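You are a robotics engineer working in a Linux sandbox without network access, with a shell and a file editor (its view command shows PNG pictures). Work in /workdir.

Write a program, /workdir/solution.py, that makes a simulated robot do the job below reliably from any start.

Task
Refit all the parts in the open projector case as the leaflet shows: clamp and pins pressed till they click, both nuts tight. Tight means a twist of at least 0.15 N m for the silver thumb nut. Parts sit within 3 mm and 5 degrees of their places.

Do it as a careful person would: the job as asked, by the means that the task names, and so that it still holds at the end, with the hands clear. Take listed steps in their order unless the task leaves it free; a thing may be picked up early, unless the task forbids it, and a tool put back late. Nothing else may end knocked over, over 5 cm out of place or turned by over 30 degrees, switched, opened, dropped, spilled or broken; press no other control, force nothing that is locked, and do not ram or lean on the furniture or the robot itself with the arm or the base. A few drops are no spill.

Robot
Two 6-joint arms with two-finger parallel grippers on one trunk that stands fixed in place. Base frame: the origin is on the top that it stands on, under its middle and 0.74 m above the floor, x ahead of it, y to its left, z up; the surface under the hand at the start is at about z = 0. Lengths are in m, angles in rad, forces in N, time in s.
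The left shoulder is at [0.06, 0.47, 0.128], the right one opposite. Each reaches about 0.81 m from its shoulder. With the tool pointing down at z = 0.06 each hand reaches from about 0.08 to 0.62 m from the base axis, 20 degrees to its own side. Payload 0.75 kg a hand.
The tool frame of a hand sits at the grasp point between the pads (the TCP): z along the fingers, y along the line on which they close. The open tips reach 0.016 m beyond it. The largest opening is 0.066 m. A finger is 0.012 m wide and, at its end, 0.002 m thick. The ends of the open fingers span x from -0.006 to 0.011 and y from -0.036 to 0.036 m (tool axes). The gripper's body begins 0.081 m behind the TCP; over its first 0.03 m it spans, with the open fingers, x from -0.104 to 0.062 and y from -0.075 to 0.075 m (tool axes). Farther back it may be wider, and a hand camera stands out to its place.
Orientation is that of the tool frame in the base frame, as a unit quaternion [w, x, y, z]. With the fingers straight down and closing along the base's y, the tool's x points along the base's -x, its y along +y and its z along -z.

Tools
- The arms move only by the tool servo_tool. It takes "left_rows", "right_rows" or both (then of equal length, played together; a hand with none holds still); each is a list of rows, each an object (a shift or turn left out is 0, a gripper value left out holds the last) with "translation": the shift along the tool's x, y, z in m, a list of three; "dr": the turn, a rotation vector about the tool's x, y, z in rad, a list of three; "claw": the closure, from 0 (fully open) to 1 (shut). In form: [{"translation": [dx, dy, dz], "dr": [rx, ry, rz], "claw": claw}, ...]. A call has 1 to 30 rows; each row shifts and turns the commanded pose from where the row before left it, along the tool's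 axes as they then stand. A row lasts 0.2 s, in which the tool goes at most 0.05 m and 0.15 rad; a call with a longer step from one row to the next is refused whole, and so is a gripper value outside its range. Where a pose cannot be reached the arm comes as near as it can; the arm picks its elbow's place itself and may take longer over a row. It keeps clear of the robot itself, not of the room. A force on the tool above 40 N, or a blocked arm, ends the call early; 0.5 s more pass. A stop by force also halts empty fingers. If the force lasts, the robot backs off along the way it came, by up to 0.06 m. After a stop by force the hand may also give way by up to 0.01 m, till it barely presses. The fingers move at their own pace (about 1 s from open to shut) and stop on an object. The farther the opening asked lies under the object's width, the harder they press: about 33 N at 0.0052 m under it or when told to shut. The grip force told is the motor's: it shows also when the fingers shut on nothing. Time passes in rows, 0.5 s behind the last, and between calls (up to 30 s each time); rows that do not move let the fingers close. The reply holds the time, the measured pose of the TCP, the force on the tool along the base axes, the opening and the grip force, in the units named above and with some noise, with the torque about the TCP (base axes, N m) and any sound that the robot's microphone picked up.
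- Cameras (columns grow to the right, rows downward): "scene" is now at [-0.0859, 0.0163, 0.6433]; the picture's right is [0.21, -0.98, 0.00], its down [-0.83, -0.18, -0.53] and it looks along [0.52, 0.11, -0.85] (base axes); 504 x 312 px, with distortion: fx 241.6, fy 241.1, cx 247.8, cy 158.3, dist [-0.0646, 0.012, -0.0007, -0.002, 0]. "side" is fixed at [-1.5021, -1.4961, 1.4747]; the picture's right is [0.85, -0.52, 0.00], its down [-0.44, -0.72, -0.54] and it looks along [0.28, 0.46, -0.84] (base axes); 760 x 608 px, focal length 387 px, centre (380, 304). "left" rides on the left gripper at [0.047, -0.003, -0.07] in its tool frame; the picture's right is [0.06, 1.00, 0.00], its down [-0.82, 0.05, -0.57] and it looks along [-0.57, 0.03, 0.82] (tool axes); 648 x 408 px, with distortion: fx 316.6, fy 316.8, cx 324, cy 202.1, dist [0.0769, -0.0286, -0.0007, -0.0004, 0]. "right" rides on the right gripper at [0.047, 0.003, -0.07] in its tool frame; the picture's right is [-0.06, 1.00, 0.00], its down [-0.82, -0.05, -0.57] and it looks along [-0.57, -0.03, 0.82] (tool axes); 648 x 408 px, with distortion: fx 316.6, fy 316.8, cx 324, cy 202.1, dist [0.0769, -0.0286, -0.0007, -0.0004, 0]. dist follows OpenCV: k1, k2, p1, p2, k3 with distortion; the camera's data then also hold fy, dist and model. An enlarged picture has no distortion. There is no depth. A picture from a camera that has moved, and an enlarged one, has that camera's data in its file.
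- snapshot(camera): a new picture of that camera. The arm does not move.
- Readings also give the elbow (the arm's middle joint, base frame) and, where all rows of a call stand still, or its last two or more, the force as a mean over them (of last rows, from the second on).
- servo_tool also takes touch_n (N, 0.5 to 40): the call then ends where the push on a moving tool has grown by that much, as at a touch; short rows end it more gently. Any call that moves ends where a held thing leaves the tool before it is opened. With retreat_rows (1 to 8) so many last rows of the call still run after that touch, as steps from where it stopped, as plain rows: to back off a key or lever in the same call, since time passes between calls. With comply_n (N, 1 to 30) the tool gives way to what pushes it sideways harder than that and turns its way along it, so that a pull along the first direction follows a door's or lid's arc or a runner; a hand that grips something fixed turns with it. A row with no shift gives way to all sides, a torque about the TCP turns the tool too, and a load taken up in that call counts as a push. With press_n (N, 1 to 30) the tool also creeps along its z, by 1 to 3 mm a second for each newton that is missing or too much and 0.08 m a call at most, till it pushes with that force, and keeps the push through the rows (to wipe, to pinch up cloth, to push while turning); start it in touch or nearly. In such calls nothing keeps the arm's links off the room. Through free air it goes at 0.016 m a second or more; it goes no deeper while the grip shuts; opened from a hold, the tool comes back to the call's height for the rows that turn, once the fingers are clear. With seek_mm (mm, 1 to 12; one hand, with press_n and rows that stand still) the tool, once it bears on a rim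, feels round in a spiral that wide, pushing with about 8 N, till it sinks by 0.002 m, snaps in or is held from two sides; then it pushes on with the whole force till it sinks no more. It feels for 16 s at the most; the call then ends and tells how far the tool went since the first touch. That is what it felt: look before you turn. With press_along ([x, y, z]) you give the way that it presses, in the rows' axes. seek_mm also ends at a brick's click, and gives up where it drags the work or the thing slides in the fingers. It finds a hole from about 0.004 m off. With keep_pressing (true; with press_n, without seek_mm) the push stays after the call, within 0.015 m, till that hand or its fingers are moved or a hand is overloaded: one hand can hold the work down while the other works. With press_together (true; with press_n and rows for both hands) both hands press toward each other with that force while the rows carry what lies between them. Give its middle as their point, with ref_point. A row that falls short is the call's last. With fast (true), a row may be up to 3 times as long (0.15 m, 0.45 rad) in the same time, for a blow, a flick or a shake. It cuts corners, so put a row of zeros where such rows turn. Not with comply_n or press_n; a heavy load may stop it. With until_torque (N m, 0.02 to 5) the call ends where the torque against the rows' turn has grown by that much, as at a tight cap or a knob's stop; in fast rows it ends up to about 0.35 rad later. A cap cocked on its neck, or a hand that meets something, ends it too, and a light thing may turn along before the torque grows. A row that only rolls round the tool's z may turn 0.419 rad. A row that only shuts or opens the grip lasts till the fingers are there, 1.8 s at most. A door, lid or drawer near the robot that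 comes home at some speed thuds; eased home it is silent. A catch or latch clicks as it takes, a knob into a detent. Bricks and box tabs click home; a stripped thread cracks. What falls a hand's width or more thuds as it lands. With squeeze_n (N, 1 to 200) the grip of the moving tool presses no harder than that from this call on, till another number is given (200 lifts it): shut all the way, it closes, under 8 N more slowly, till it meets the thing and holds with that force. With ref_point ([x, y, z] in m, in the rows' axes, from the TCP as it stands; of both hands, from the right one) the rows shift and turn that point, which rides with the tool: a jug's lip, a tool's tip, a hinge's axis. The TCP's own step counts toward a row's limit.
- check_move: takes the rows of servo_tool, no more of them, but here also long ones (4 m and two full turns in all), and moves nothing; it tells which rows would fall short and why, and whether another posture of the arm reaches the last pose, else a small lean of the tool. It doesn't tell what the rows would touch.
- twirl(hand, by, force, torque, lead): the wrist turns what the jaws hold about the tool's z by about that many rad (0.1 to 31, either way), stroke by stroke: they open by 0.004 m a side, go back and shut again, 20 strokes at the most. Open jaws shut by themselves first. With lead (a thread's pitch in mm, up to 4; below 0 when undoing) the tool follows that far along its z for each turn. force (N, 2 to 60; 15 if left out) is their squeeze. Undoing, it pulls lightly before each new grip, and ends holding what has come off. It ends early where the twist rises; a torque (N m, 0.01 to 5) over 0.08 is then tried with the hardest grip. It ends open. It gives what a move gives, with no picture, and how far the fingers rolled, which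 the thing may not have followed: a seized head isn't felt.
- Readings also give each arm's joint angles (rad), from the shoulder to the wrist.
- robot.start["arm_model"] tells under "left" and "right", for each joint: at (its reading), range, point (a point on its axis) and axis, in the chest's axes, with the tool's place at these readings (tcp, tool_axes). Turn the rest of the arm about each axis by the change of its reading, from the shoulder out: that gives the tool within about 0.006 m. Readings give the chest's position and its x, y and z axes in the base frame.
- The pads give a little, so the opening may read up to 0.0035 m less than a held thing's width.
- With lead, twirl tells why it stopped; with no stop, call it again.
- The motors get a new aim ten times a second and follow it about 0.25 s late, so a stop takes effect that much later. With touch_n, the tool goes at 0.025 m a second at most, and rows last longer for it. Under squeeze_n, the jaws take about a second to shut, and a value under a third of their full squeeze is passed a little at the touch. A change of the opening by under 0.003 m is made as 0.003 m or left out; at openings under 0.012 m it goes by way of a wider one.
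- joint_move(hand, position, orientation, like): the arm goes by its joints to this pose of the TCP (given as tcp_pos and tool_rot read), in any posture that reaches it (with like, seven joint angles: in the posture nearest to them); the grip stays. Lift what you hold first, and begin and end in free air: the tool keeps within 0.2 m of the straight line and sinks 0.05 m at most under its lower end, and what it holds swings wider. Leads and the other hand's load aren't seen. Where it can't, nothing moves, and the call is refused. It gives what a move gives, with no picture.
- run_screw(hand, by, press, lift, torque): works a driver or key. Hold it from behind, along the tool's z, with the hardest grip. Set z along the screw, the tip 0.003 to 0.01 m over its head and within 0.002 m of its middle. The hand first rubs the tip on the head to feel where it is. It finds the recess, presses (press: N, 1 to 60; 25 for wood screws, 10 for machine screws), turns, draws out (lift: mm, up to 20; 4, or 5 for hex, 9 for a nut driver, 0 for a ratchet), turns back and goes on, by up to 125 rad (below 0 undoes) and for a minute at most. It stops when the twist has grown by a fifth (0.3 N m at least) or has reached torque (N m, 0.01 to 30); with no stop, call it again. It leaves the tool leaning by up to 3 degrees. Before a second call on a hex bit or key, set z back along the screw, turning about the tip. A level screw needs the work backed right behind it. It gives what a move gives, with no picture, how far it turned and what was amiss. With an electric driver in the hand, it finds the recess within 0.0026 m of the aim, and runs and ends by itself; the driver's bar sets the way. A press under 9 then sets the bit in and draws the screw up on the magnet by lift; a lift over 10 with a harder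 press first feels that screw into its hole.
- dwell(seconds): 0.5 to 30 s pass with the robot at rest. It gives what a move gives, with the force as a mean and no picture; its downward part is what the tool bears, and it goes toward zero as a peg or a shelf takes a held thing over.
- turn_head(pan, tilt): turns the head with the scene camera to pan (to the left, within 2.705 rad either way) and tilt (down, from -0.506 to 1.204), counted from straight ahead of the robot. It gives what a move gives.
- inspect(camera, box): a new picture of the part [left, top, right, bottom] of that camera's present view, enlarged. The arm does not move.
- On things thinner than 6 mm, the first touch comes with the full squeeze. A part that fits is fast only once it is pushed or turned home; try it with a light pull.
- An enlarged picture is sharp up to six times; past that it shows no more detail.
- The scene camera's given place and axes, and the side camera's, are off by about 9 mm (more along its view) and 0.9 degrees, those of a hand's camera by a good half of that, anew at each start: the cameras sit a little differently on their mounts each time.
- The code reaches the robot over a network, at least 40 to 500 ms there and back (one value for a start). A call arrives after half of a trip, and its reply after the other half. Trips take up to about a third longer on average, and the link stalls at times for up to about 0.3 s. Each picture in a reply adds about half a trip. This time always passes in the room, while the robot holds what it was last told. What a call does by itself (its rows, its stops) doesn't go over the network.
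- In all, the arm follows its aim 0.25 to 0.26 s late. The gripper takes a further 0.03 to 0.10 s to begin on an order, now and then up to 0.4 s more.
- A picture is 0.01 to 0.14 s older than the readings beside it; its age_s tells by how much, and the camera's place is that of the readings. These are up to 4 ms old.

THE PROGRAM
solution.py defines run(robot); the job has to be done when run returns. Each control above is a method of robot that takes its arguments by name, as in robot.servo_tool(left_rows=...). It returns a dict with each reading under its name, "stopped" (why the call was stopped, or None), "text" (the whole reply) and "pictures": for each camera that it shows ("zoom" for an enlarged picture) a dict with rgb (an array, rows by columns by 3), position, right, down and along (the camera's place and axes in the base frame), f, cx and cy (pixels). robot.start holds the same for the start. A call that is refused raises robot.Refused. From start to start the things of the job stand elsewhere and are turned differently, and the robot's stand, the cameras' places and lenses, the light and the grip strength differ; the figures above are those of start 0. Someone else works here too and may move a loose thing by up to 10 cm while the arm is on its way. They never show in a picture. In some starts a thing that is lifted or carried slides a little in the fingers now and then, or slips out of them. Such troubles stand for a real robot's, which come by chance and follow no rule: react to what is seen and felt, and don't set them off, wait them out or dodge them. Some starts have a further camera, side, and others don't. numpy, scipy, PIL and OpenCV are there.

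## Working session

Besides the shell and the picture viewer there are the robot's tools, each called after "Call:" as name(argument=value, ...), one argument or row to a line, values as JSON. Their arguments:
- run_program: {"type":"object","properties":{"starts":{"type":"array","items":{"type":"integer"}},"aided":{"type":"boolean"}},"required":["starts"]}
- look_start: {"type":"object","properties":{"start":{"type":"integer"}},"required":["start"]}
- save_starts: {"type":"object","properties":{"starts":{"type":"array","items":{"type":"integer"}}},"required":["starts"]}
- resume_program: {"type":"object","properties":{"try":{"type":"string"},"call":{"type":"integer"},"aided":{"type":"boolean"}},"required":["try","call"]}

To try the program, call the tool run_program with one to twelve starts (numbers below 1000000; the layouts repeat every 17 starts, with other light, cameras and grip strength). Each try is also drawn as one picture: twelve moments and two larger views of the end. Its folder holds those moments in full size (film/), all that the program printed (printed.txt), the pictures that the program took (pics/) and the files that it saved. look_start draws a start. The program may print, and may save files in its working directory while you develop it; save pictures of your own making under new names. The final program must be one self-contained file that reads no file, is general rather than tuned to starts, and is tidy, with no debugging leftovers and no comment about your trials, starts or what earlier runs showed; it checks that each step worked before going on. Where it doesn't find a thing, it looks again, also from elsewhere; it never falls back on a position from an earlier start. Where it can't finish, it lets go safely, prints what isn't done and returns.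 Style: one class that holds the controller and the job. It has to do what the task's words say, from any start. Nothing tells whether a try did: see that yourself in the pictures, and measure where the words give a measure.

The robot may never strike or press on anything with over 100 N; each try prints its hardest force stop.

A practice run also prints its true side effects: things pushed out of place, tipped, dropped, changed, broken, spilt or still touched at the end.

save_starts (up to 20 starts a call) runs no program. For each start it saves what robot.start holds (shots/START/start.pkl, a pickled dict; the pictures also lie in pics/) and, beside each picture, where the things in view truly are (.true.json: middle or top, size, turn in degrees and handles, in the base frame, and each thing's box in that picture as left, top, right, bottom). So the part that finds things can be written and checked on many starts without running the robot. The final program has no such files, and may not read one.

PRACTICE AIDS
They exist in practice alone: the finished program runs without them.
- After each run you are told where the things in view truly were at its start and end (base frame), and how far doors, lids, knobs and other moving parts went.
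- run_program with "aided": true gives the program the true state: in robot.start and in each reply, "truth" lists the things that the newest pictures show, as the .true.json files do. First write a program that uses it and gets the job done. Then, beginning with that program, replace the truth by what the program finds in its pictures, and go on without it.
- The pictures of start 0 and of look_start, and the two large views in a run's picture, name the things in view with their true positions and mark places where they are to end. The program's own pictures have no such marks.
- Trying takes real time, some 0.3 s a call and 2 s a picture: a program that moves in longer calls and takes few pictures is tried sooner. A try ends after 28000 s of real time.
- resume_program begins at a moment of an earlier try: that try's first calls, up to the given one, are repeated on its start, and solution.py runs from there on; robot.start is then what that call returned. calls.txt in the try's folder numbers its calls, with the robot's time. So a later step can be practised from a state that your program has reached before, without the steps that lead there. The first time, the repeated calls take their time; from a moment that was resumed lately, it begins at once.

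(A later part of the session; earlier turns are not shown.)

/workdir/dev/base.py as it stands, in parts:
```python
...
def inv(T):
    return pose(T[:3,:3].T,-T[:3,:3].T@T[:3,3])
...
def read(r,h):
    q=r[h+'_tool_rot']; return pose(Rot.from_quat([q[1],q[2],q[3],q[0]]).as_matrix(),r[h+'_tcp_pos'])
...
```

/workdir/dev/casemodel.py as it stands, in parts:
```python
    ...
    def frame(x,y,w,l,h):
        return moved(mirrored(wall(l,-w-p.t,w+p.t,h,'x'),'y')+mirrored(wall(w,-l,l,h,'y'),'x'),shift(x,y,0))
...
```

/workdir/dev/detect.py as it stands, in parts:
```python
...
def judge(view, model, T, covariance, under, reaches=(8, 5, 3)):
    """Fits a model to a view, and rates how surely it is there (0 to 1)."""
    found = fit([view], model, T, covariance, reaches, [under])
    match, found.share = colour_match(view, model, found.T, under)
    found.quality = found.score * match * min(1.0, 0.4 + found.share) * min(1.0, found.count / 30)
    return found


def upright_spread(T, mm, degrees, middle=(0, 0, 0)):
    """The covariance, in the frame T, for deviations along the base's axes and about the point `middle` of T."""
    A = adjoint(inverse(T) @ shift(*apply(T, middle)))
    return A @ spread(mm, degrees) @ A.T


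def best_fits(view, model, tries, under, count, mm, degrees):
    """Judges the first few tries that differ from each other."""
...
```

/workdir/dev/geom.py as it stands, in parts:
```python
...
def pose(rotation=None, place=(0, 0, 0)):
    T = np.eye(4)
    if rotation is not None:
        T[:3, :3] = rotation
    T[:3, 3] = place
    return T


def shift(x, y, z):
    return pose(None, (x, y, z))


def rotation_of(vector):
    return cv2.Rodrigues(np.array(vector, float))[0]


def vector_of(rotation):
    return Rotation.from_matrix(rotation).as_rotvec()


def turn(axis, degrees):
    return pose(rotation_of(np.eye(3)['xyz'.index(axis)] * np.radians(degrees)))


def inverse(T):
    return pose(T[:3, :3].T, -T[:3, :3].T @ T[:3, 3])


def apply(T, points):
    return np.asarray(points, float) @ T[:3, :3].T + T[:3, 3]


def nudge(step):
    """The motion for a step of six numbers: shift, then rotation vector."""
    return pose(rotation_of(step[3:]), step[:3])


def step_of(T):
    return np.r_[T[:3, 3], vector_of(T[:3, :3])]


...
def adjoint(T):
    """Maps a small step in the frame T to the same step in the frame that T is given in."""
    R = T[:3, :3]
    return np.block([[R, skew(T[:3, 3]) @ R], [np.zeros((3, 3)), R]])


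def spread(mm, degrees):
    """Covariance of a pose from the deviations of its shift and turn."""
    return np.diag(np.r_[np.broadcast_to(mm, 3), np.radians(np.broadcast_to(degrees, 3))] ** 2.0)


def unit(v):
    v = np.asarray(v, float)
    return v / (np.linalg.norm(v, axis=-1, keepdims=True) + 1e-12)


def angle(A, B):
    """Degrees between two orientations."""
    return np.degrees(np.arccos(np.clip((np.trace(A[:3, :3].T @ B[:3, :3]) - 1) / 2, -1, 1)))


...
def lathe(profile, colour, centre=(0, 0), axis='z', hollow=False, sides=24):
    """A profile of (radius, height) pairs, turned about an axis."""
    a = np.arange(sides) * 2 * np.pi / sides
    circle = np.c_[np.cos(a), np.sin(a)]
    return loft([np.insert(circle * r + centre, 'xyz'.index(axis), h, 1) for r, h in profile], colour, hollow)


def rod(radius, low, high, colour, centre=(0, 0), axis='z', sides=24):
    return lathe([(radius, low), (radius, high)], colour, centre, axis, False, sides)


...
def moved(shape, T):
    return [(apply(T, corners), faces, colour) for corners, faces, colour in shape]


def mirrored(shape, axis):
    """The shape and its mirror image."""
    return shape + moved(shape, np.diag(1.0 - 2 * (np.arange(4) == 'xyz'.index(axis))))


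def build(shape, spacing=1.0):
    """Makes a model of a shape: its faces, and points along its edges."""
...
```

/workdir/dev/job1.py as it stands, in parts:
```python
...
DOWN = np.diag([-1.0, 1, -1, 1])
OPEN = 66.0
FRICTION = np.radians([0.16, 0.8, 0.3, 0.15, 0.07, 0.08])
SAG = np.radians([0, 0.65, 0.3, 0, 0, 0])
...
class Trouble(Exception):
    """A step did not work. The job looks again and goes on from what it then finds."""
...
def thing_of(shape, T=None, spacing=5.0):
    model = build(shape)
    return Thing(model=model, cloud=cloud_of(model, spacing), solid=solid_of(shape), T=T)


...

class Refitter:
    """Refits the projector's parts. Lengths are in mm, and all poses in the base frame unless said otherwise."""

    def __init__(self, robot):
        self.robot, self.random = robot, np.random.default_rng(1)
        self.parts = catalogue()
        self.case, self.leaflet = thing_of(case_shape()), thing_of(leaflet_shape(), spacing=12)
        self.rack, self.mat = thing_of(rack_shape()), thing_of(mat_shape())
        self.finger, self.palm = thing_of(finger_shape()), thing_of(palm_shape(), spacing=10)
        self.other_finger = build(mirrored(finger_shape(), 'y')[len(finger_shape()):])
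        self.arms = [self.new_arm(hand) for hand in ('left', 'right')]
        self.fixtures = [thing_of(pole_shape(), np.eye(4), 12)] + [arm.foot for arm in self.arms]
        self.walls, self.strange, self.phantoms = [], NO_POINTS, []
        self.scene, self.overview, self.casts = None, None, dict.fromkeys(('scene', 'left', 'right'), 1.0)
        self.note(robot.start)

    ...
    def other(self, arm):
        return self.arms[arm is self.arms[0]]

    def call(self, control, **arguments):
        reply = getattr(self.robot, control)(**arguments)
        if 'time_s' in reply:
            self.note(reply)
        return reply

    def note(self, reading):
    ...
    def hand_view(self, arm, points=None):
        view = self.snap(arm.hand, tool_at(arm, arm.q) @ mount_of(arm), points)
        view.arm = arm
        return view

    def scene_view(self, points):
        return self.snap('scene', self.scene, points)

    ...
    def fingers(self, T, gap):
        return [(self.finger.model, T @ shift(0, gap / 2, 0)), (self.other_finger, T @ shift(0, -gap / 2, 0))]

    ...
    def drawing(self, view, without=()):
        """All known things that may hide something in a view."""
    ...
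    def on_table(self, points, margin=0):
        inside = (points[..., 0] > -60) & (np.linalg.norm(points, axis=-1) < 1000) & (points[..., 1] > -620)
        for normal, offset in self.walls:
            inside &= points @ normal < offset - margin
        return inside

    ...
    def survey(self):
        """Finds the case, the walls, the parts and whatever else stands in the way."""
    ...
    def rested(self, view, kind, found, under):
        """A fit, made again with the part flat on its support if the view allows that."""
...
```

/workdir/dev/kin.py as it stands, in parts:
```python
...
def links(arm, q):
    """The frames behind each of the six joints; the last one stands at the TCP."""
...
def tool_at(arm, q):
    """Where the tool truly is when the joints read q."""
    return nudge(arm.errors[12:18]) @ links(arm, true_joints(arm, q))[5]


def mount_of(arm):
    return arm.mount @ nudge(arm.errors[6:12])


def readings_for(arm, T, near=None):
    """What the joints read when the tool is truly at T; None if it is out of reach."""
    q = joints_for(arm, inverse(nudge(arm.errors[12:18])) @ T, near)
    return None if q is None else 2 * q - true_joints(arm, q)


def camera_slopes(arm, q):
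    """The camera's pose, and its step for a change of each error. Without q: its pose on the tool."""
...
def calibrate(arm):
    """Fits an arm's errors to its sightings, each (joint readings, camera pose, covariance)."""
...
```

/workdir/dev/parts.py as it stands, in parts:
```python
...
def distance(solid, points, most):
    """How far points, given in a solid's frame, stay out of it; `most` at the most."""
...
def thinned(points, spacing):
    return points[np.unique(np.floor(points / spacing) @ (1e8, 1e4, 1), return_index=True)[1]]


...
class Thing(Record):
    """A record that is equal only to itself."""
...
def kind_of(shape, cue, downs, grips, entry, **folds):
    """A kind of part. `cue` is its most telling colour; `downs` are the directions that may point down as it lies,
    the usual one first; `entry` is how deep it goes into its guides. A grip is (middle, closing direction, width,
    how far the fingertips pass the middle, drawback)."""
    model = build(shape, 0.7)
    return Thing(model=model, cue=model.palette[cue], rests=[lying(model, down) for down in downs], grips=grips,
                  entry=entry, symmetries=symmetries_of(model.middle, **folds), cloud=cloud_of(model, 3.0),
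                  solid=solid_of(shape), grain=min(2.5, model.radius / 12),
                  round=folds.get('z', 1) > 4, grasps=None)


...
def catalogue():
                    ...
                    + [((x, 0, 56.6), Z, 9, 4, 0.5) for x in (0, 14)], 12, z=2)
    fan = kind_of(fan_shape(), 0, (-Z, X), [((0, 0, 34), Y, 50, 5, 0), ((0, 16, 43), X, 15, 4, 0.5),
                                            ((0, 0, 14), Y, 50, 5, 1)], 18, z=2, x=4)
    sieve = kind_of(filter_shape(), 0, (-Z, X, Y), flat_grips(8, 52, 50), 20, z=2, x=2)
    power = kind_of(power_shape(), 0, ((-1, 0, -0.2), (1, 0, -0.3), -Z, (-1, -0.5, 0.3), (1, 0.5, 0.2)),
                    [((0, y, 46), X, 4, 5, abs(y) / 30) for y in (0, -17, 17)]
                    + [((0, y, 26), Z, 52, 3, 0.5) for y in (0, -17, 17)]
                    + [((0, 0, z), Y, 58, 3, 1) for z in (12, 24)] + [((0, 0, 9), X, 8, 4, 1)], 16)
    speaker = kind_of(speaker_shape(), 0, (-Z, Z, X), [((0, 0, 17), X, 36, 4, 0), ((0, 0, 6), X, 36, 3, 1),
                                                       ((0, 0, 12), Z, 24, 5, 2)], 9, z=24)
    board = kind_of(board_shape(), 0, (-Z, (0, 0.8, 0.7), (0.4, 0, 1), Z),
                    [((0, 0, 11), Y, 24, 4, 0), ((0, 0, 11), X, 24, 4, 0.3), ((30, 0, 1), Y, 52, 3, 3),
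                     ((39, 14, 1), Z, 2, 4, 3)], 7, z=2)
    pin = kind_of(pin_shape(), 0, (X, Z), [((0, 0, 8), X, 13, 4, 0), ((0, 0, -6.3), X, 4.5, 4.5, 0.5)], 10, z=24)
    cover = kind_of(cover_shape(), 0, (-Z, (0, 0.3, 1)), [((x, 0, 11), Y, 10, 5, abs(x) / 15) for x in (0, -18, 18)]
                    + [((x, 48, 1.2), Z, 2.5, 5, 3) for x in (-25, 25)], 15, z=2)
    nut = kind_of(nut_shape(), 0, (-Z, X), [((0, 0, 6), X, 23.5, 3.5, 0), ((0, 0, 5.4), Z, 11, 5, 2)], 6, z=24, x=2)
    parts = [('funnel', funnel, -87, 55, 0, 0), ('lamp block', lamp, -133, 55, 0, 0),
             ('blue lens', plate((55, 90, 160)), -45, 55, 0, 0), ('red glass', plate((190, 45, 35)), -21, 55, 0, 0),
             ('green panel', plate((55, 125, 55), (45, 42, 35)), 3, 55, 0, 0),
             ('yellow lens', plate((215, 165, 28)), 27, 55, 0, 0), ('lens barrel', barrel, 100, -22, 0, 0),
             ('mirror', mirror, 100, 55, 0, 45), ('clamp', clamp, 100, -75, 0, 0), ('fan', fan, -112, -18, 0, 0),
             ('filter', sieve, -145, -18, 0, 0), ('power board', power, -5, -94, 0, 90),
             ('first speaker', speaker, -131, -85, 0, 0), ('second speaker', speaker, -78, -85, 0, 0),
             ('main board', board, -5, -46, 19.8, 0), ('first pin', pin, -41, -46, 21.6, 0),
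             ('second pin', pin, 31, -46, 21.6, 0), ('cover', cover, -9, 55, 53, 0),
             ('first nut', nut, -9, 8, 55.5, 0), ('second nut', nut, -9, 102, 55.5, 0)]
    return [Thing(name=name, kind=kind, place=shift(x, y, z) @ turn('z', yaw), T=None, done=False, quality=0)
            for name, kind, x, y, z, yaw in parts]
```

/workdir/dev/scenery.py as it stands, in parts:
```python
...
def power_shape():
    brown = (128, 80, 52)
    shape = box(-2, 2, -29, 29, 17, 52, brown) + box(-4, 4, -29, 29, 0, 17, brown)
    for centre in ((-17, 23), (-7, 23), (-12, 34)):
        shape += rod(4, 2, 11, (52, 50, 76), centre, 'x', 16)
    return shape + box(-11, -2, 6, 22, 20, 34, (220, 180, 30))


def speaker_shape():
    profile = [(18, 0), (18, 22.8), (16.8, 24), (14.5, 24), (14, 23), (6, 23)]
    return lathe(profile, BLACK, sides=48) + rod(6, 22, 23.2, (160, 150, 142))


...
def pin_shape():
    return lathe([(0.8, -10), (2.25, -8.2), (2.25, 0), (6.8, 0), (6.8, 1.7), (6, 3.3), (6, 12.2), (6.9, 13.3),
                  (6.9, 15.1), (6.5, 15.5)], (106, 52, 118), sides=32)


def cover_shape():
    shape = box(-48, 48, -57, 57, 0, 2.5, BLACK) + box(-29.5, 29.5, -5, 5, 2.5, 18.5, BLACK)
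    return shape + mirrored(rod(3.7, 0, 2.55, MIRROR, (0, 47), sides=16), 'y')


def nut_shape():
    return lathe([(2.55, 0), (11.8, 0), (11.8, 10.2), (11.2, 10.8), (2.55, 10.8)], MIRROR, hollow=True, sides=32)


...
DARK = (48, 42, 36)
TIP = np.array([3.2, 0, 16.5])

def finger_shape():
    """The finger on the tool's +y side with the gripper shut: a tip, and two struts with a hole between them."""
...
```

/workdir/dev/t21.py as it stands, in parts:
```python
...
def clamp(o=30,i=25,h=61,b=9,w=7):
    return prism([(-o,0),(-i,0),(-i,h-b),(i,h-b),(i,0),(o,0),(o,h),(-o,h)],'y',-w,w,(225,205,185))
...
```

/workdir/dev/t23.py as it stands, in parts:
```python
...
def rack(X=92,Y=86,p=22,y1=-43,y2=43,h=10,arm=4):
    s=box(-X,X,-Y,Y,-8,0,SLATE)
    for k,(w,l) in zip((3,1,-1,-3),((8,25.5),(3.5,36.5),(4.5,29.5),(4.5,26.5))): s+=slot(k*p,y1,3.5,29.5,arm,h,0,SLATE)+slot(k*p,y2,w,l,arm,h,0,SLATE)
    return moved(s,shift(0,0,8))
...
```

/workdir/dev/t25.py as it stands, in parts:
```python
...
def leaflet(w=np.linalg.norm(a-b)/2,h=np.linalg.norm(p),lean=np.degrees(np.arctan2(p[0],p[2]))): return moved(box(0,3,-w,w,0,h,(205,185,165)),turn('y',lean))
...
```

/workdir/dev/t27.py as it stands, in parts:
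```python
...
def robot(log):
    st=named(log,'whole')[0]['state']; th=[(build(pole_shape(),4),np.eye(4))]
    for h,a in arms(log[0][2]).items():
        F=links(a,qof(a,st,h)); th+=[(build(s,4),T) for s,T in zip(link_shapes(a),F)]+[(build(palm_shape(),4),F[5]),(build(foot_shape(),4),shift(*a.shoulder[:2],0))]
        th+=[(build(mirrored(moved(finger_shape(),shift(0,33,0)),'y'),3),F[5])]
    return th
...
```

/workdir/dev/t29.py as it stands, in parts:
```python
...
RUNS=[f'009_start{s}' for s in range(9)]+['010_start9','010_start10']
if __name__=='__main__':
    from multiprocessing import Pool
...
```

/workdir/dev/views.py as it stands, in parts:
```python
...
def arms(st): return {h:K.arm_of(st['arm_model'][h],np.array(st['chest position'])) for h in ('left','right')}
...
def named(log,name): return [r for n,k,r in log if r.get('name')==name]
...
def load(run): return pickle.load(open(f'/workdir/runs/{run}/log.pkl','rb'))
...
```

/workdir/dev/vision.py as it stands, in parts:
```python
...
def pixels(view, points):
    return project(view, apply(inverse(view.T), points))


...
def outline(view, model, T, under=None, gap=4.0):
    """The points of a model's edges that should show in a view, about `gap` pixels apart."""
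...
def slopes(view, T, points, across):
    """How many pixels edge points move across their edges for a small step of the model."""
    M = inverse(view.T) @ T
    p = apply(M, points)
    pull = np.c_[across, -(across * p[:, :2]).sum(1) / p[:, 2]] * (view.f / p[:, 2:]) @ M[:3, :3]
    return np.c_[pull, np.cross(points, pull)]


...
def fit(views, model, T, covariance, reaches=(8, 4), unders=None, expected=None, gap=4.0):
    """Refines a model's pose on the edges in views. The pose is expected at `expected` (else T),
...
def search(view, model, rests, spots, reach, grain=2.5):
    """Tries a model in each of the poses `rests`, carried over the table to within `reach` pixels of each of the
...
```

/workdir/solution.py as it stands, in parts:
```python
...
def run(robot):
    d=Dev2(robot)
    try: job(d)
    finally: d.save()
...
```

```bash
cd /workdir/dev; python - <<'E'
s=open('scenery.py').read()
s=s.replace("[(18, 0), (18, 22.8), (16.8, 24), (14.5, 24), (14, 23), (6, 23)]","[(18, 0), (18, 20.9), (16.8, 22), (14.5, 22), (14, 21), (6, 21)]").replace("rod(6, 22, 23.2, (160, 150, 142))","lathe([(6, 21), (6, 21.3), (3.5, 23), (0.5, 24)], (150, 140, 130))")
a=s.index("    return lathe([(0.8, -10)"); b=s.index("def cover_shape")
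s=s[:a]+'''    return lathe([(0.8, -9.9), (2.2, -8.1), (2.2, 0), (6.7, 0), (6.7, 1.7), (5.9, 3.3), (5.9, 12), (6.8, 13.1),
                  (6.8, 14.9), (6.4, 15.3)], (94, 46, 98), sides=32)


'''+s[b:]
s=s.replace("(11.8, 0), (11.8, 10.2), (11.2, 10.8), (2.55, 10.8)","(12, 0), (12, 10.4), (11.4, 11), (2.55, 11)").replace("TIP = np.array([3.2, 0, 16.5])","TIP = np.array([2.8, 0, 16.5])").replace("brown = (128, 80, 52)","brown = (115, 70, 43)")
open('scenery.py','w').write(s)
s=open('parts.py').read()
s=s.replace("(55, 90, 160)","(44, 72, 130)").replace("(190, 45, 35)","(160, 40, 29)").replace("(55, 125, 55), (45, 42, 35)","(48, 110, 52), (38, 36, 30)").replace("(215, 165, 28)","(185, 138, 22)")
s=s.replace("((0, 0, -6.3), X, 4.5, 4.5, 0.5)","((0, 0, -8.5), X, 4.4, 4.5, 0.5)").replace("((0, 0, 8), X, 13, 4, 0)","((0, 0, 8), X, 13.4, 4, 0)").replace("X, 23.5, 3.5, 0)","X, 24, 3.5, 0)").replace("((0, 0, 17), X, 36, 4, 0)","((0, 0, 15.5), X, 36, 4, 0)").replace("Z, 24, 5, 2)], 9","Z, 23, 5, 2)], 9")
s=s.replace("""    parts = [('funnel'""","""    clamp.fixing, pin.fixing, nut.fixing = 'click', 'click', 'thread'
    parts = [('funnel'""").replace("grasps=None)","grasps=None, fixing=None)")
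open('parts.py','w').write(s)
E
cat > job2.py <<'E'

    # ------------------------------------------------------------ keeping clear

    def obstacles(self, without=(), arm=None):
        """Points on all things that lie or stand about, and on an arm if one is given. They are set a little
        low, so that the fingertips may come close to what a part lies on."""
        things = [self.case, self.leaflet, self.rack, self.mat, *self.fixtures]
        clouds = [apply(thing.T, thing.cloud) for thing in things if thing.T is not None] + [self.strange]
        held = [each.part for each in self.arms]
        clouds += [apply(part.T, part.kind.cloud) for part in self.parts
                   if part.T is not None and part not in without and (part not in held or arm and part is arm.part)]
        if arm:
            clouds += [apply(T, limb.cloud) for limb, T in self.limbs(arm, arm.q)[:3]]
            clouds.append(apply(tool_at(arm, arm.q), self.hand_cloud(arm.gap)))
        points = np.concatenate(clouds) - (0, 0, 2)
        return points[points[:, 2] > 0].astype(np.float32)

    def hand_cloud(self, gap):
        finger = self.finger.cloud + (0, gap / 2, 0)
        return np.r_[finger, finger * (1, -1, 1), self.palm.cloud]

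    def hand_room(self, T, gap, points, most):
        """How far a hand at T stays from points; its body is given more room than its fingers."""
        local = apply(inverse(T), within(points, apply(T, self.palm.box), most + 6))
        most = distance(self.palm.solid, local, most + 6) - 6
        local[:, 1] = np.abs(local[:, 1]) - gap / 2
        return distance(self.finger.solid, local, most) if most > 0 else most

    def open_room(self, corners):
        """How far points stay from the table and the walls."""
        return min([corners[:, 2].min() + 2] + [offset - 5 - (corners @ normal).max() for normal, offset in self.walls])

    def room(self, arm, q, gap, points, most, load=False):
        """How far an arm with these joint readings, and its load if asked for, stays from everything."""
        limbs = self.limbs(arm, q)
        T, finger = limbs[3][1], self.finger.model.corners + (0, gap / 2, 0)
        most = min(most, self.open_room(apply(T, np.r_[finger, finger * (1, -1, 1), self.palm.model.corners])))
        if most > 0:
            most = self.hand_room(T, gap, points, most)
        if most > 0:
            most = self.hand_room(T, gap, np.concatenate([apply(F, limb.cloud) for limb, F in limbs[:2]]), most)
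        bodies = [(limb.model, limb.solid, F) for limb, F in limbs[1:3]]
        if load and arm.part:
            bodies.append((arm.part.kind.model, arm.part.kind.solid, T @ arm.hold))
        for model, solid, F in bodies:
            if most > 0:
                corners = apply(F, model.corners)
                most = distance(solid, apply(inverse(F), within(points, corners, most)), min(most, self.open_room(corners)))
        return most

    def reach(self, arm, T, near=None, margin=0.1):
        """Joint readings for a tool pose that the arm can take with ease, or None."""
        q = readings_for(arm, T, near)
        if q is None or (q < arm.limits[:, 0] + margin).any() or (q > arm.limits[:, 1] - margin).any():
            return None
        return q if q[2] > 0.3 + 2 * margin and q[4] > 0.15 + 2 * margin else None

    def way(self, arm, goal):
        """Joint readings along a free way to the goal."""
        points = self.obstacles(arm=self.other(arm))

        def room(q):
            return self.room(arm, q, arm.gap, points, 18, load=True)

        def free(a, b):
            length = 60 * np.abs(b - a) @ (8, 8, 6, 3, 4, 2.5) / 60 * 57 / 57 * 57
            ends, count = (0.7 * room(a) - 1, 0.7 * room(b) - 1), int(length / 22) + 2
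            shares = sorted(np.arange(1, count) / count, key=lambda s: abs(s - 0.5))
            return all(room(a + (b - a) * s) >= min(16, ends[0] + 0.08 * s * length, ends[1] + 0.08 * (1 - s) * length)
                       for s in shares)

        def higher(q, lift):
            T = tool_at(arm, q)
            inward = unit((arm.shoulder - T[:3, 3]) * (1, 1, 0))
            options = [self.reach(arm, shift(*(Z + pull * inward) * lift) @ T, q, 0.03) for pull in (0, 0.5, 1.2)]
            return next((option for option in options if option is not None and room(option) > 5), q)

        if free(arm.q, goal):
            return [goal]
        for attempt in range(60):
            lift = (30, 60, 100, 160)[attempt % 4]
            stops = [higher(arm.q, lift), higher(goal, lift)]
            if attempt > 3:
                middle = (stops[0] + stops[1]) / 2 + self.random.normal(0, (0.3, 0.2, 0.2, 0.2, 0.2, 0.8))
                middle = self.reach(arm, tool_at(arm, middle))
                if middle is None or room(middle) < 16:
                    continue
                stops.insert(1, middle)
            if all(free(a, b) for a, b in zip([arm.q] + stops, stops + [goal])):
                return stops + [goal]
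        raise Trouble(f'the {arm.hand} arm finds no free way')

    # ------------------------------------------------------------ moving

    def run_through(self, arm, path, free=True, **options):
        """Plays one row for each of the joint readings in a path. The command leads each joint by its friction
        and its sag; the sag is learnt anew from each move that ends in free air."""
        commands, turning = [arm.command], arm.q.copy()
        for q in path:
            moving = np.abs(q - turning) > np.where((q - turning) * arm.sense > 0, 0, 0.0014)
            arm.sense, turning = np.where(moving, np.sign(q - turning), arm.sense), np.where(moving, q, turning)
            aim = np.clip(turning - arm.sag + FRICTION * arm.sense, *arm.limits.T)
            commands.append(links(arm, aim)[5])
        rows = []
        for a, b in zip(commands, commands[1:]):
            step = step_of(inverse(a) @ b)
            count = int(max(np.linalg.norm(step[:3]) / 49, np.linalg.norm(step[3:]) / 0.147)) + 1
            part_turn = rotation_of(step[3:] / count)
            rows += [{'translation': (np.linalg.matrix_power(part_turn.T, k) @ step[:3] / count / 1000).tolist(),
                      'dr': (step[3:] / count).tolist()} for k in range(count)]
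        arm.command = commands[-1]
        for first in range(0, len(rows), 30):
            reply = self.servo(arm, rows[first:first + 30], **options)
        if free:
            arm.sag = arm.q - aim + FRICTION * arm.sense
        return reply

    def servo(self, arm, rows, **options):
        reply = self.call('servo_tool', **{f'{arm.hand}_rows': rows}, **options)
        if reply['stopped'] or options:
            self.lose_track(arm)
        if reply['stopped'] and not options:
            raise Trouble(f'the {arm.hand} arm was stopped: {reply["stopped"]}')
        return reply

    def lose_track(self, arm):
        """After a call that has set the arm's command by itself."""
        arm.command, arm.sag, arm.sense, arm.adrift = links(arm, arm.q)[5], np.zeros(6), np.zeros(6), True

    def regain_track(self, arm):
        T = links(arm, arm.q - SAG)[5]
        try:
            self.call('joint_move', hand=arm.hand, position=(T[:3, 3] / 1000).tolist(),
                      orientation=np.roll(Rotation.from_matrix(T[:3, :3]).as_quat(), 1).tolist())
            arm.command, arm.sag, arm.sense, arm.adrift = T, SAG.copy(), np.zeros(6), False
        except self.robot.Refused:
            pass

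    def travel(self, arm, goal):
        """Takes an arm through free air to joint readings."""
        if arm.adrift:
            self.regain_track(arm)
        stops = [arm.q] + self.way(arm, goal)
        dense = np.concatenate([np.linspace(a, b, 24, endpoint=False) for a, b in zip(stops, stops[1:])] + [[goal]])
        poses = [links(arm, q)[5] for q in dense]
        lengths = [max(np.linalg.norm(a[:3, 3] - b[:3, 3]), 5.4 * angle(a, b)) + 1e-6 for a, b in zip(poses, poses[1:])]
        along = np.r_[0, np.cumsum(lengths)]
        self.run_through(arm, np.array([np.interp(paced(along[-1], 42), along, joint) for joint in dense.T]).T)

    def slide(self, arm, T, pace=7.0, free=True, early=0.6, **options):
        """Takes the tool to T in a straight line; what it has to do sideways is done in the early share of it."""
        start = tool_at(arm, arm.q)
        way, twist = T[:3, 3] - start[:3, 3], vector_of(start[:3, :3].T @ T[:3, :3])
        length, q, path = max(np.linalg.norm(way), 200 * np.linalg.norm(twist), 0.1), arm.q, []
        main = max((Z, T[:3, 2]), key=lambda axis: abs(way @ axis))
        for share in paced(length, pace) / length:
            soon = min(1.0, share / early)
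            place = start[:3, 3] + way * soon + main * (way @ main) * (share - soon)
            q = self.reach(arm, pose(start[:3, :3] @ rotation_of(twist * soon), place), q, 0.0)
            if q is None:
                raise Trouble(f'the {arm.hand} arm cannot go on in a line')
            path.append(q)
        return self.run_through(arm, path, free, **options)

    def miss(self, arm, T, point=TIP):
        """How far a point of the tool is from where it would be with the tool at T."""
        return apply(T, point) - apply(tool_at(arm, arm.q), point)

    def settle(self, arm, T, tolerance, point=TIP, pace=7.0):
        """Takes the tool to T through free air, till a point of it is that near sideways."""
        for _ in range(5):
            self.slide(arm, T, pace)
            miss = self.miss(arm, T, point)
            if np.hypot(*miss[:2]) < tolerance and abs(miss[2]) < 2 * tolerance:
                return

    def open_to(self, arm, gap):
        if abs(gap - arm.gap) > 1.5:
            self.servo(arm, [{'claw': float(np.clip(1 - gap / OPEN, 0, 1))}])

    def parking(self, arm):
        return self.reach(arm, shift(300, np.sign(arm.shoulder[1]) * 435, 300) @ DOWN)

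    def park(self, arm):
        if np.abs(arm.q - self.parking(arm)).max() > 0.15:
            self.travel(arm, self.parking(arm))

    # ------------------------------------------------------------ getting to know the arms

    def calibrate_arm(self, arm):
        """Learns where a hand's camera sits, from its fingers, and the arm's errors, from views of the case."""
        self.park(self.other(arm))
        points, views = self.obstacles(arm=self.other(arm)), []
        for _ in range(2500):
            q = self.viewpoint(arm, apply(self.case.T, (*self.random.uniform(-90, 90, 2), 0)), (170, 480), 50)
            if q is not None and len(views) < 90 and self.in_sight(arm, q, apply(self.case.T, self.case.cloud[::40])) > 0.55 \
                    and self.room(arm, q, OPEN, points, 55) >= 55:
                views.append(q)
        for round_ in range(min(16, len(views))):
            weight = np.linalg.inv(spread(0.6, 0.15))
            gains = [np.linalg.slogdet(np.eye(6) + weight @ H @ arm.covariance @ H.T)[1] - 0.25 * np.abs(q - arm.q).sum()
                     for q in views for H in [camera_slopes(arm, q)[1]]]
            self.travel(arm, views.pop(int(np.argmax(gains))))
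            if round_ in (0, 1):
                self.open_to(arm, (22, OPEN - 20)[round_])
            view = self.hand_view(arm)
            if round_ in (0, 1):
                self.sight_fingers(view)
                self.open_to(arm, OPEN)
                view = self.hand_view(arm)
            self.sight_case(view)
            if len(arm.sightings) >= 11:
                break
        if len(arm.sightings) < 6:
            raise Trouble(f'the {arm.hand} camera does not make out the case')
        arm.foot.T = nudge(arm.errors[12:18]) @ shift(*arm.shoulder[:2], 0)

    def viewpoint(self, arm, target, distances, slant):
        """Joint readings from which the hand's camera looks at a point, chosen at random; None if out of reach."""
        lean = self.random.uniform(-slant, slant, 2) * (0.7, 1)
        R = turn('z', self.random.uniform(0, 360)) @ DOWN @ turn('y', lean[1] + 12) @ turn('x', lean[0])
        camera = R @ mount_of(arm)
        eye = target - self.random.uniform(*distances) * camera[:3, :3] @ unit((0, -0.2, 1))
        return self.reach(arm, shift(*(eye - camera[:3, 3])) @ R)

    def in_sight(self, arm, q, points):
        """The share of points that lie in the view of the hand's camera."""
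        p = apply(inverse(tool_at(arm, q) @ mount_of(arm)), points)
        return np.mean((np.abs(p[:, 0]) < 0.95 * p[:, 2]) & (np.abs(p[:, 1] + 0.1 * p[:, 2]) < 0.5 * p[:, 2]))

    def sight_fingers(self, view):
        arm = view.arm
        model, T = build(mirrored(moved(finger_shape()[:3], shift(0, arm.gap / 2, 0)), 'y'), 0.4), tool_at(arm, arm.q)
        tries = [T @ shift(x, y, 0) for x in (-4, 0, 4) for y in (-4, 0, 4)]
        found = max((fit([view], model, guess, spread(5, 0.8), (20, 12, 6, 4), expected=T) for guess in tries),
                    key=lambda f: f.score)
        if found.score > 0.35:
            A = adjoint(inverse(view.T) @ found.T)
            arm.sightings.append((None, inverse(found.T) @ view.T, A @ (found.covariance + spread(0.2, 0.3)) @ A.T))
            calibrate(arm)

    def sight_case(self, view):
        """Fits the case in a hand's view and learns from it. Gives the case's pose as that arm has it, or None."""
        arm, model, T = view.arm, self.case.model, self.case.T
        under, H = self.drawing(view, [self.case]), camera_slopes(arm, arm.q)[1]
        A = adjoint(inverse(T) @ view.T)
        covariance = A @ (H @ arm.covariance @ H.T + spread(0.8, 0.3)) @ A.T
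        line = outline(view, model, T, under, gap=20)
        if len(line.uv) < 20:
            return None
        J = slopes(view, T, line.points, line.across)
        doubt, tries = np.sqrt(np.mean(((J @ covariance) * J).sum(1))), [T]
        if doubt > 5:
            rests = [shift(0, 0, z) @ T @ turn('z', a) for z in (-16, 0, 16) for a in range(-8, 9, 2)]
            middle = pixels(view, apply(T, [model.middle]))
            tries += [guess for _, guess in search(view, model, rests, middle, min(3 * doubt, 90))[:3]]
        found = max((fit([view], model, guess, covariance, (16, 10, 6, 4) if doubt > 5 else (10, 5, 4), [under], T, 5)
                     for guess in tries), key=lambda f: f.score)
        if found.score < 0.42:
            return None
        A, seen = adjoint(inverse(view.T) @ found.T), inverse(found.T) @ view.T
        arm.sightings.append((arm.q, T @ seen, A @ found.covariance @ A.T + spread(0.35, 0.12)))
        calibrate(arm)
        view.T = tool_at(arm, arm.q) @ mount_of(arm)
        return view.T @ inverse(seen)
E
python - <<'E'
s=open('job2.py').read()
s=s.replace("length = 60 * np.abs(b - a) @ (8, 8, 6, 3, 4, 2.5) / 60 * 57 / 57 * 57","length = np.linalg.norm((b - a) * (480, 480, 380, 200, 240, 130))")
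open('job2.py','w').write(s)
s=open('job1.py').read()
s=s.replace('''class Refitter:''','''def within(points, corners, margin):
    """The points that lie near the upright box around some corners."""
    low, high = corners.min(0) - margin, corners.max(0) + margin
    for axis in (2, 1, 0):
        points = points[(points[:, axis] > low[axis]) & (points[:, axis] < high[axis])]
    return points


def paced(length, pace):
    """How far along a way each row ends: starting gently, at most `pace` a row, and ending more gently still."""
    ends, step = [length], min(2.0, pace / 3)
    while ends[-1] - step > 0.3 * step:
        ends.append(ends[-1] - step)
        step = min(pace, step + max(1.5, 0.45 * step), 6 + 0.5 * ends[-1])
    return np.array(ends[::-1])


class Refitter:''')
s=s.replace("""        self.other_finger =""","""        self.palm.box = np.array(list(itertools.product((-104, 64), (-75, 75), (-225, 17))))
        self.other_finger =""").replace("thing_of(finger_shape()), thing_of(palm","thing_of(finger_shape(), spacing=3), thing_of(palm")
open('job1.py','w').write(s)
E
cat > job3.py <<'E'

    # ------------------------------------------------------------ planning

    def grasps(self, kind):
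        """The ways to hold a kind of part, each with the tool's pose in the part's frame."""
        if kind.grasps is None:
            kind.grasps, turns = [], np.array(kind.symmetries)
            for (middle, axis, width, past, cost), k, side in itertools.product(kind.grips, range(16), (1, -1)):
                along = rotation_of(axis * k * np.pi / 8) @ (Y if axis is Z else -Z)
                R = np.c_[np.cross(side * axis, along), side * axis, along]
                T = pose(R, middle + past * along - R @ (TIP * (0, 1, 1) if kind.fixing == 'thread' else TIP))
                if any(np.abs(turns @ T - other.T).max((1, 2)).min() < 0.1 for other in kind.grasps):
                    continue
                if all(self.hand_room(T @ shift(0, 0, -back), width + 2.5, kind.cloud, 1) > 0.3 for back in (0, 9, 20)):
                    kind.grasps.append(Thing(T=T, middle=np.array(middle, float), axis=axis, width=width, cost=cost))
        return kind.grasps

    def stance(self, arm, grasp, poses, points, taking, lift=HOVER):
        """The best way for an arm to take a part from, or leave it in, one of several poses; None if there is none."""
        options = []
        for P in poses:
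            T = P @ grasp.T
            q = self.reach(arm, T) if T[2, 2] < -0.62 and abs(T[2, 1]) < 0.5 else None
            if q is not None:
                cost = 7 * (1 + T[2, 2]) + 5 * T[2, 1] ** 2 + 4 * max(0, 0.9 - q[2]) + 0.04 * q[5] ** 2
                options.append((cost, P, T, q))
        best = None
        for cost, P, T, q in sorted(options, key=lambda option: option[0]):
            if best and cost + 1 > best.cost:
                break
            backs = [T @ shift(0, 0, -back) for back in (14, 32, HOVER)] if taking else []
            ups = [shift(0, 0, up) @ T for up in (10, 24, 42, lift)]
            joints = [self.reach(arm, each, q, 0.06) for each in backs + ups]
            if any(each is None for each in joints):
                continue
            for slack in (15, 8) if taking else (7,):
                gap, room = float(np.clip(grasp.width + slack, 13, OPEN)), 12
                for each in [q] + joints:
                    room = self.room(arm, each, gap, points, room) if room > 1.5 else room
                total = cost + grasp.cost + 12 / max(room, 0.1) + 1.5 * (taking and slack < 15)
                if not taking:
                    total += 2 * (1 - min(1, 3 * self.in_sight(arm, joints[1], apply(self.case.T, self.case.cloud[::40]))))
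                if room > 1.5 and (best is None or total < best.cost):
                    best = Record(cost=total, arm=arm, grasp=grasp, P=P, T=T, gap=gap, lift=lift)
        return best

    def seat(self, arm, grasp, part, points):
        """The best stance for putting a part in its place."""
        if part.kind.fixing == 'thread' and abs(grasp.T[2, 2]) < 0.985:
            return None
        place = self.case.T @ part.place
        cloud = apply(place, part.kind.cloud)
        lift = max(within(points, np.r_[cloud, cloud + 70 * Z], 12)[:, 2].max() + 12 - cloud[:, 2].min(), 42)
        return self.stance(arm, grasp, [place @ S for S in part.kind.symmetries], points, False, lift)

    def free_spots(self, part, points):
        """A few places to put a part down: where both arms get at it, and near to where it is."""
        grid = np.array(list(itertools.product(range(100, 600, 15), range(-330, 560, 15), [0])), float)
        room = cKDTree(thinned(points[points[:, 2] < 90], 4)[:, :2]).query(grid[:, :2])[0]
        room -= np.linalg.norm(np.ptp(apply(part.kind.rests[0], part.kind.model.corners), axis=0)[:2]) / 2
        cramp = 250 / np.clip(room, 0.1, 45) + 1e4 * ((room < 3) | ~self.on_table(grid, 90))
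        far = np.max([np.linalg.norm(grid[:, :2] - arm.shoulder[:2], axis=1) for arm in self.arms], axis=0)
        spots = []
        for cost in [np.maximum(far, 520) / 3] * 4 + [np.linalg.norm(grid - part.T[:3, 3], axis=1) / 6]:
            taken = sum(1e4 * (np.linalg.norm(grid - spot, axis=1) < 45) for spot in spots)
            if (cramp + taken).min() < 1e4:
                spots.append(grid[(cost + cramp + taken).argmin()])
        return spots

    def laying(self, arm, grasp, kind, spot, points):
        """The best stance for putting a part down at a spot."""
        rest = shift(*-apply(kind.rests[0], kind.model.middle) * (1, 1, 0)) @ kind.rests[0]
        S = min(kind.symmetries, key=lambda S: (rest @ S @ grasp.T)[2, 2])
        return self.stance(arm, grasp, [shift(*spot) @ turn('z', a) @ rest @ S for a in range(0, 360, 30)], points, False)

    def meeting(self, giver, grasp, other, kind, points):
        """The best way for the other arm to take a part over, with the grasp `other`; None if there is none."""
        taker, gaps = self.other(giver), [float(np.clip(g.width + 11, 13, OPEN)) for g in (grasp, other)]
        options = sorted(kind.symmetries, key=lambda S: abs(grasp.T[:3, 2] @ S[:3, :3] @ other.T[:3, 2] + 0.2))
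        for S in options[:12]:
            tools, room = (grasp.T, S @ other.T), 7
            if tools[0][:3, 2] @ tools[1][:3, 2] > 0.1:
                continue
            for k, back in itertools.product((1, 0), (0, 12, 30)):
                still = apply(tools[1 - k], self.hand_cloud((other, grasp)[k].width))
                room = self.hand_room(tools[k] @ shift(0, 0, -back), gaps[k], still, room) if room > 2 else room
            if room <= 2:
                continue
            left, right = (T[:3, 2] for T in tools[::1 if giver is self.arms[0] else -1])
            across = unit(right - left)
            up = -unit(left + right) if left @ right > -0.99 else tools[0][:3, 0]
            facing = pose(np.array([np.cross(across, up), across, up])) @ shift(*-(tools[0] + tools[1])[:3, 3] / 2)
            for cost, place in self.meeting_places():
                P = place @ facing
                joints = [self.reach(arm, P @ T @ shift(0, 0, -back), margin=0.13)
                          for arm, T in zip((giver, taker), tools) for back in (0, HOVER)]
                if all(q is not None for q in joints) and all(self.room(arm, q, OPEN, points, 22) >= 22 for arm, q in
                                                              zip((giver, giver, taker, taker), joints)):
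                    return Record(cost=cost + other.cost + 14 / room, arm=taker, grasp=other, P=P @ S, gap=gaps[1],
                                  T=P @ tools[1], giving=P @ tools[0], release=gaps[0])
        return None

    def meeting_places(self):
        """Where two hands may meet, the best first: low, and not over the case."""
        places = []
        for x, y, z, pitch in itertools.product((200, 280, 360), (0, -70, 70), (95, 150), (0, 30, -30, 60, -60)):
            outside = (np.abs(apply(inverse(self.case.T), (x, y, 0)))[:2] - (160, 118)).max()
            cost = z / 80 + abs(y) / 150 + abs(pitch) / 40 + max(0, 45 - outside) / 25
            places.append((cost, shift(x, y, z) @ turn('y', pitch)))
        return sorted(places, key=lambda place: place[0])

    def plan(self, part):
        """The first of the cheapest steps that bring a part to its place; None if there are none."""
        kind, points = part.kind, self.obstacles([part])
        holder = next((arm for arm in self.arms if arm.part is part), None)
        states = list(itertools.product(self.arms, self.grasps(kind)))
        if holder:
            now = (holder, Thing(T=inverse(holder.hold), width=holder.width, cost=0))
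            step = self.seat(*now, part, points)
            if step:
                step.action = self.fit_in
                return step
        seats = {state: self.seat(*state, part, points) for state in states}
        if not any(seats.values()):
            return None
        least = min(seat.cost for seat in seats.values() if seat)
        spots, queue, order, closed = self.free_spots(part, points), [], itertools.count(), set()

        def offer(cost, state, first, action=None, check=None):
            rest = seats[state].cost if seats.get(state) else least + 3 + 9 * (len(state) == 2)
            heapq.heappush(queue, (cost + rest + 2 * bool(check), next(order), cost, state, first, action, check))

        lying_at = {('start',): part.T}
        offer(0, now if holder else ('start',), None)
        while queue:
            _, _, cost, state, first, action, check = heapq.heappop(queue)
            if state in closed:
                continue
            if check:
                step = check()
                if step:
                    step.action = action
                    lying_at.setdefault(state, step.P)
                    offer(cost + step.cost, state, first or step)
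                continue
            closed.add(state)
            if seats.get(state):
                return first
            if len(state) == 1:
                poses = [lying_at[state] @ S for S in kind.symmetries]
                for each in states:
                    offer(cost, each, first, self.pick_up, partial(self.stance, *each, poses, points, True))
                continue
            for k, spot in enumerate(spots):
                offer(cost + 5 + k, (k,), first, self.put_down, partial(self.laying, *state, kind, spot, points))
            for grasp in self.grasps(kind):
                offer(cost + 12, (self.other(state[0]), grasp), first, self.hand_over,
                      partial(self.meeting, *state, grasp, kind, points))
        return None
E
cat > job4.py <<'E'

    # ------------------------------------------------------------ handling a part

    def look_at(self, arm, part, mm, degrees):
        """Measures a part that this arm does not hold with its camera. Tells whether it was there."""
        kind, T = part.kind, part.T
        view = self.hand_view(arm, apply(T, kind.model.corners))
        under = self.drawing(view, [part])
        covariance = upright_spread(T, mm, degrees, kind.model.middle)
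        found = judge(view, kind.model, T, covariance, under, (24, 14, 8, 5, 4))
        if found.quality < 0.55:
            middle = apply(T, kind.model.middle)
            rests = [shift(*middle) @ turn('z', a) @ shift(*-middle) @ T for a in (0, -6, 6, -12, 12)]
            tries = search(view, kind.model, rests, pixels(view, [middle]), 70, 1.0)
            found = max([found] + best_fits(view, kind.model, tries, under, 2, mm, degrees), key=lambda f: f.quality)
        if found.quality < 0.4:
            return False
        lies = self.other(arm).part is not part and not part.done
        part.T = (self.rested(view, kind, found, under) if lies else found).T
        return True

    def look_at_load(self, arm, case=None):
        """Measures how a part sits in the hand, with the hand's camera and the scene camera."""
        part, tool = arm.part, tool_at(arm, arm.q)
        model, T = part.kind.model, tool @ arm.hold
        views = [self.hand_view(arm, apply(T, model.corners)), self.scene_view(apply(T, model.corners))]
        unders = [self.drawing(view, [part]) for view in views]
        if case is not None:
            views[1].T = case @ inverse(self.case.T) @ views[1].T
        A = adjoint(inverse(arm.hold) @ shift(0, 0, 11))
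        covariance = A @ spread((2, 0.7, 2), (2, 5, 2)) @ A.T
        found = fit(views[:1], model, T, covariance, (20, 12, 6, 4), unders)
        if found.score < 0.5:
            slips = [tool @ shift(x, 0, 11 + z) @ turn('y', a) @ shift(0, 0, -11) @ arm.hold
                     for x in (-5, 0, 5) for z in (0, 5) for a in range(-36, 37, 12)]
            found = max([found] + [fit(views[:1], model, slip, covariance, (20, 10, 5), unders) for slip in slips],
                        key=lambda f: f.score * min(1, f.count / max(found.count, 1)) ** 0.5)
        if found.score > 0.3:
            if case is not None:
                found = fit(views, model, found.T, covariance, (6, 4), unders)
            arm.hold = inverse(tool) @ found.T
            part.T = found.T

    def close_in(self, part, step):
        """Brings the open hand around a part, looking on the way, and shuts it."""
        arm, grasp = step.arm, step.grasp
        part.T = step.P
        for back in (HOVER, 22):
            before = part.T
            if not self.look_at(arm, part, 3, 5):
                if self.other(arm).part is not part:
                    self.forget(part)
                raise Trouble(f'the {part.name} is not where it was')
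            if np.linalg.norm(apply(part.T, grasp.middle) - apply(before, grasp.middle)) > 12:
                raise Trouble(f'the {part.name} has moved')
            self.settle(arm, part.T @ grasp.T @ shift(0, 0, -22 if back == HOVER else -8), 1.2, pace=12)
        self.slide(arm, part.T @ grasp.T, 4, free=False)
        self.servo(arm, [{'claw': 1.0}])
        self.servo(arm, [{}, {}])
        if not grasp.width - 4.5 < arm.gap < grasp.width + 3 or arm.gap < 0.6:
            self.open_to(arm, step.gap)
            self.slide(arm, part.T @ grasp.T @ shift(0, 0, -HOVER), 12)
            raise Trouble(f'the fingers did not get the {part.name}')
        hold = inverse(tool_at(arm, arm.q)) @ part.T
        middle, axis = apply(hold, grasp.middle), hold[:3, :3] @ grasp.axis
        square = pose(rotation_of(np.cross(axis, Y) * np.sign(axis[1])))
        arm.part, arm.width, arm.grip = part, grasp.width, arm.gap
        arm.hold = shift(*middle * (1, 0, 1)) @ square @ shift(*-middle) @ hold

    def forget(self, part):
        part.T, part.done = None, False

    def pick_up(self, part, step):
        arm = step.arm
        self.park(self.other(arm))
        self.open_to(arm, step.gap)
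        self.travel(arm, self.reach(arm, step.T @ shift(0, 0, -HOVER), margin=0))
        self.close_in(part, step)
        self.slide(arm, shift(0, 0, HOVER) @ tool_at(arm, arm.q), 12)
        self.check_grip(arm)
        self.look_at_load(arm)

    def check_grip(self, arm):
        if arm.gap < max(arm.grip - 2.5, 0.6 * arm.grip):
            raise Trouble(f'the {arm.part.name} has slipped out')

    def let_go(self, arm, gap, away):
        """Opens the hand and draws it back to the pose `away`."""
        arm.part = None
        self.open_to(arm, gap)
        self.slide(arm, away, 10, early=1)

    def put_down(self, part, step):
        arm = step.arm
        self.park(self.other(arm))
        self.travel(arm, self.reach(arm, shift(0, 0, step.lift) @ step.T, margin=0))
        self.check_grip(arm)
        self.look_at_load(arm)
        T = step.P @ inverse(arm.hold)
        self.settle(arm, shift(0, 0, 7) @ T, 1.5, pace=12)
        self.slide(arm, shift(0, 0, -1.5) @ T, 3, free=False)
        self.let_go(arm, step.gap + 6, shift(0, 0, step.lift) @ T)
        part.T = step.P
        if not self.look_at(arm, part, 2, 4):
            self.forget(part)

    def hand_over(self, part, step):
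        taker, giver = step.arm, self.other(step.arm)
        self.park(taker)
        self.travel(giver, self.reach(giver, step.giving, margin=0))
        self.check_grip(giver)
        before = giver.hold
        self.look_at_load(giver)
        giver.hold = giver.hold @ inverse(step.giving @ before) @ step.P
        step.P = part.T = tool_at(giver, giver.q) @ giver.hold
        hover = self.reach(taker, step.P @ step.grasp.T @ shift(0, 0, -HOVER), margin=0)
        if hover is None or angle(step.P @ step.grasp.T, step.T) > 12:
            raise Trouble(f'the {part.name} has turned in the fingers')
        self.open_to(taker, step.gap)
        self.travel(taker, hover)
        self.close_in(part, step)
        self.let_go(giver, step.release, tool_at(giver, giver.q) @ shift(0, 0, -HOVER))
        self.park(giver)
        self.check_grip(taker)
        self.look_at_load(taker)

    # ------------------------------------------------------------ fitting a part in

    def take_aim(self, arm, step):
        """Measures the case and the held part. Gives the tool's pose with the part in its place."""
        self.check_grip(arm)
        case = self.sight_case(self.hand_view(arm))
        self.look_at_load(arm, case)
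        place = step.P if case is None else case @ inverse(self.case.T) @ step.P
        return place @ inverse(arm.hold)

    def fit_in(self, part, step):
        arm, kind = step.arm, part.kind
        self.park(self.other(arm))
        self.travel(arm, self.reach(arm, shift(0, 0, step.lift) @ step.T, margin=0))
        T = self.take_aim(arm, step)
        if angle(T, step.T) > 6 or np.linalg.norm(T[:3, 3] - step.T[:3, 3]) > 8:
            return
        foot = apply(arm.hold, kind.model.middle * (1, 1, 0) + kind.model.corners.min(0) * Z)
        self.settle(arm, shift(0, 0, kind.entry + 9) @ T, 1.0, foot, 10)
        for attempt in range(4):
            T = self.take_aim(arm, step)
            self.settle(arm, shift(0, 0, kind.entry + 2.5) @ T, 0.6, foot, 3)
            if self.lower(arm, T, kind, foot):
                break
            self.slide(arm, shift(0, 0, kind.entry + 9) @ T, 5)
        else:
            self.slide(arm, shift(0, 0, step.lift) @ T, 10)
            raise Trouble(f'the {part.name} does not go in')
        if kind.fixing == 'click':
            self.press_home(arm, T, foot)
        elif kind.fixing == 'thread':
            self.screw_down(arm, T)
        here = tool_at(arm, arm.q)
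        self.let_go(arm, step.gap, shift(0, 0, step.lift) @ here)
        part.T, part.done = step.P, True
        self.check_place(arm, part)

    def lower(self, arm, T, kind, foot):
        """Lowers the held part into its guides. Tells whether it went in."""
        first = max(kind.entry - 7, -1.5)
        self.slide(arm, shift(0, 0, first) @ T, 2.5, free=False)
        if -self.miss(arm, T, foot)[2] > kind.entry - 2.8:
            return False
        if kind.fixing or first < 0:
            return True
        self.slide(arm, shift(0, 0, -2.5) @ T, 4, free=False)
        return -self.miss(arm, T, foot)[2] < 2.5

    def press_home(self, arm, T, foot):
        for depth in (3, 8, 13, 17):
            if 'click' in self.slide(arm, shift(0, 0, -depth) @ T, 2.5, free=False)['text']:
                break
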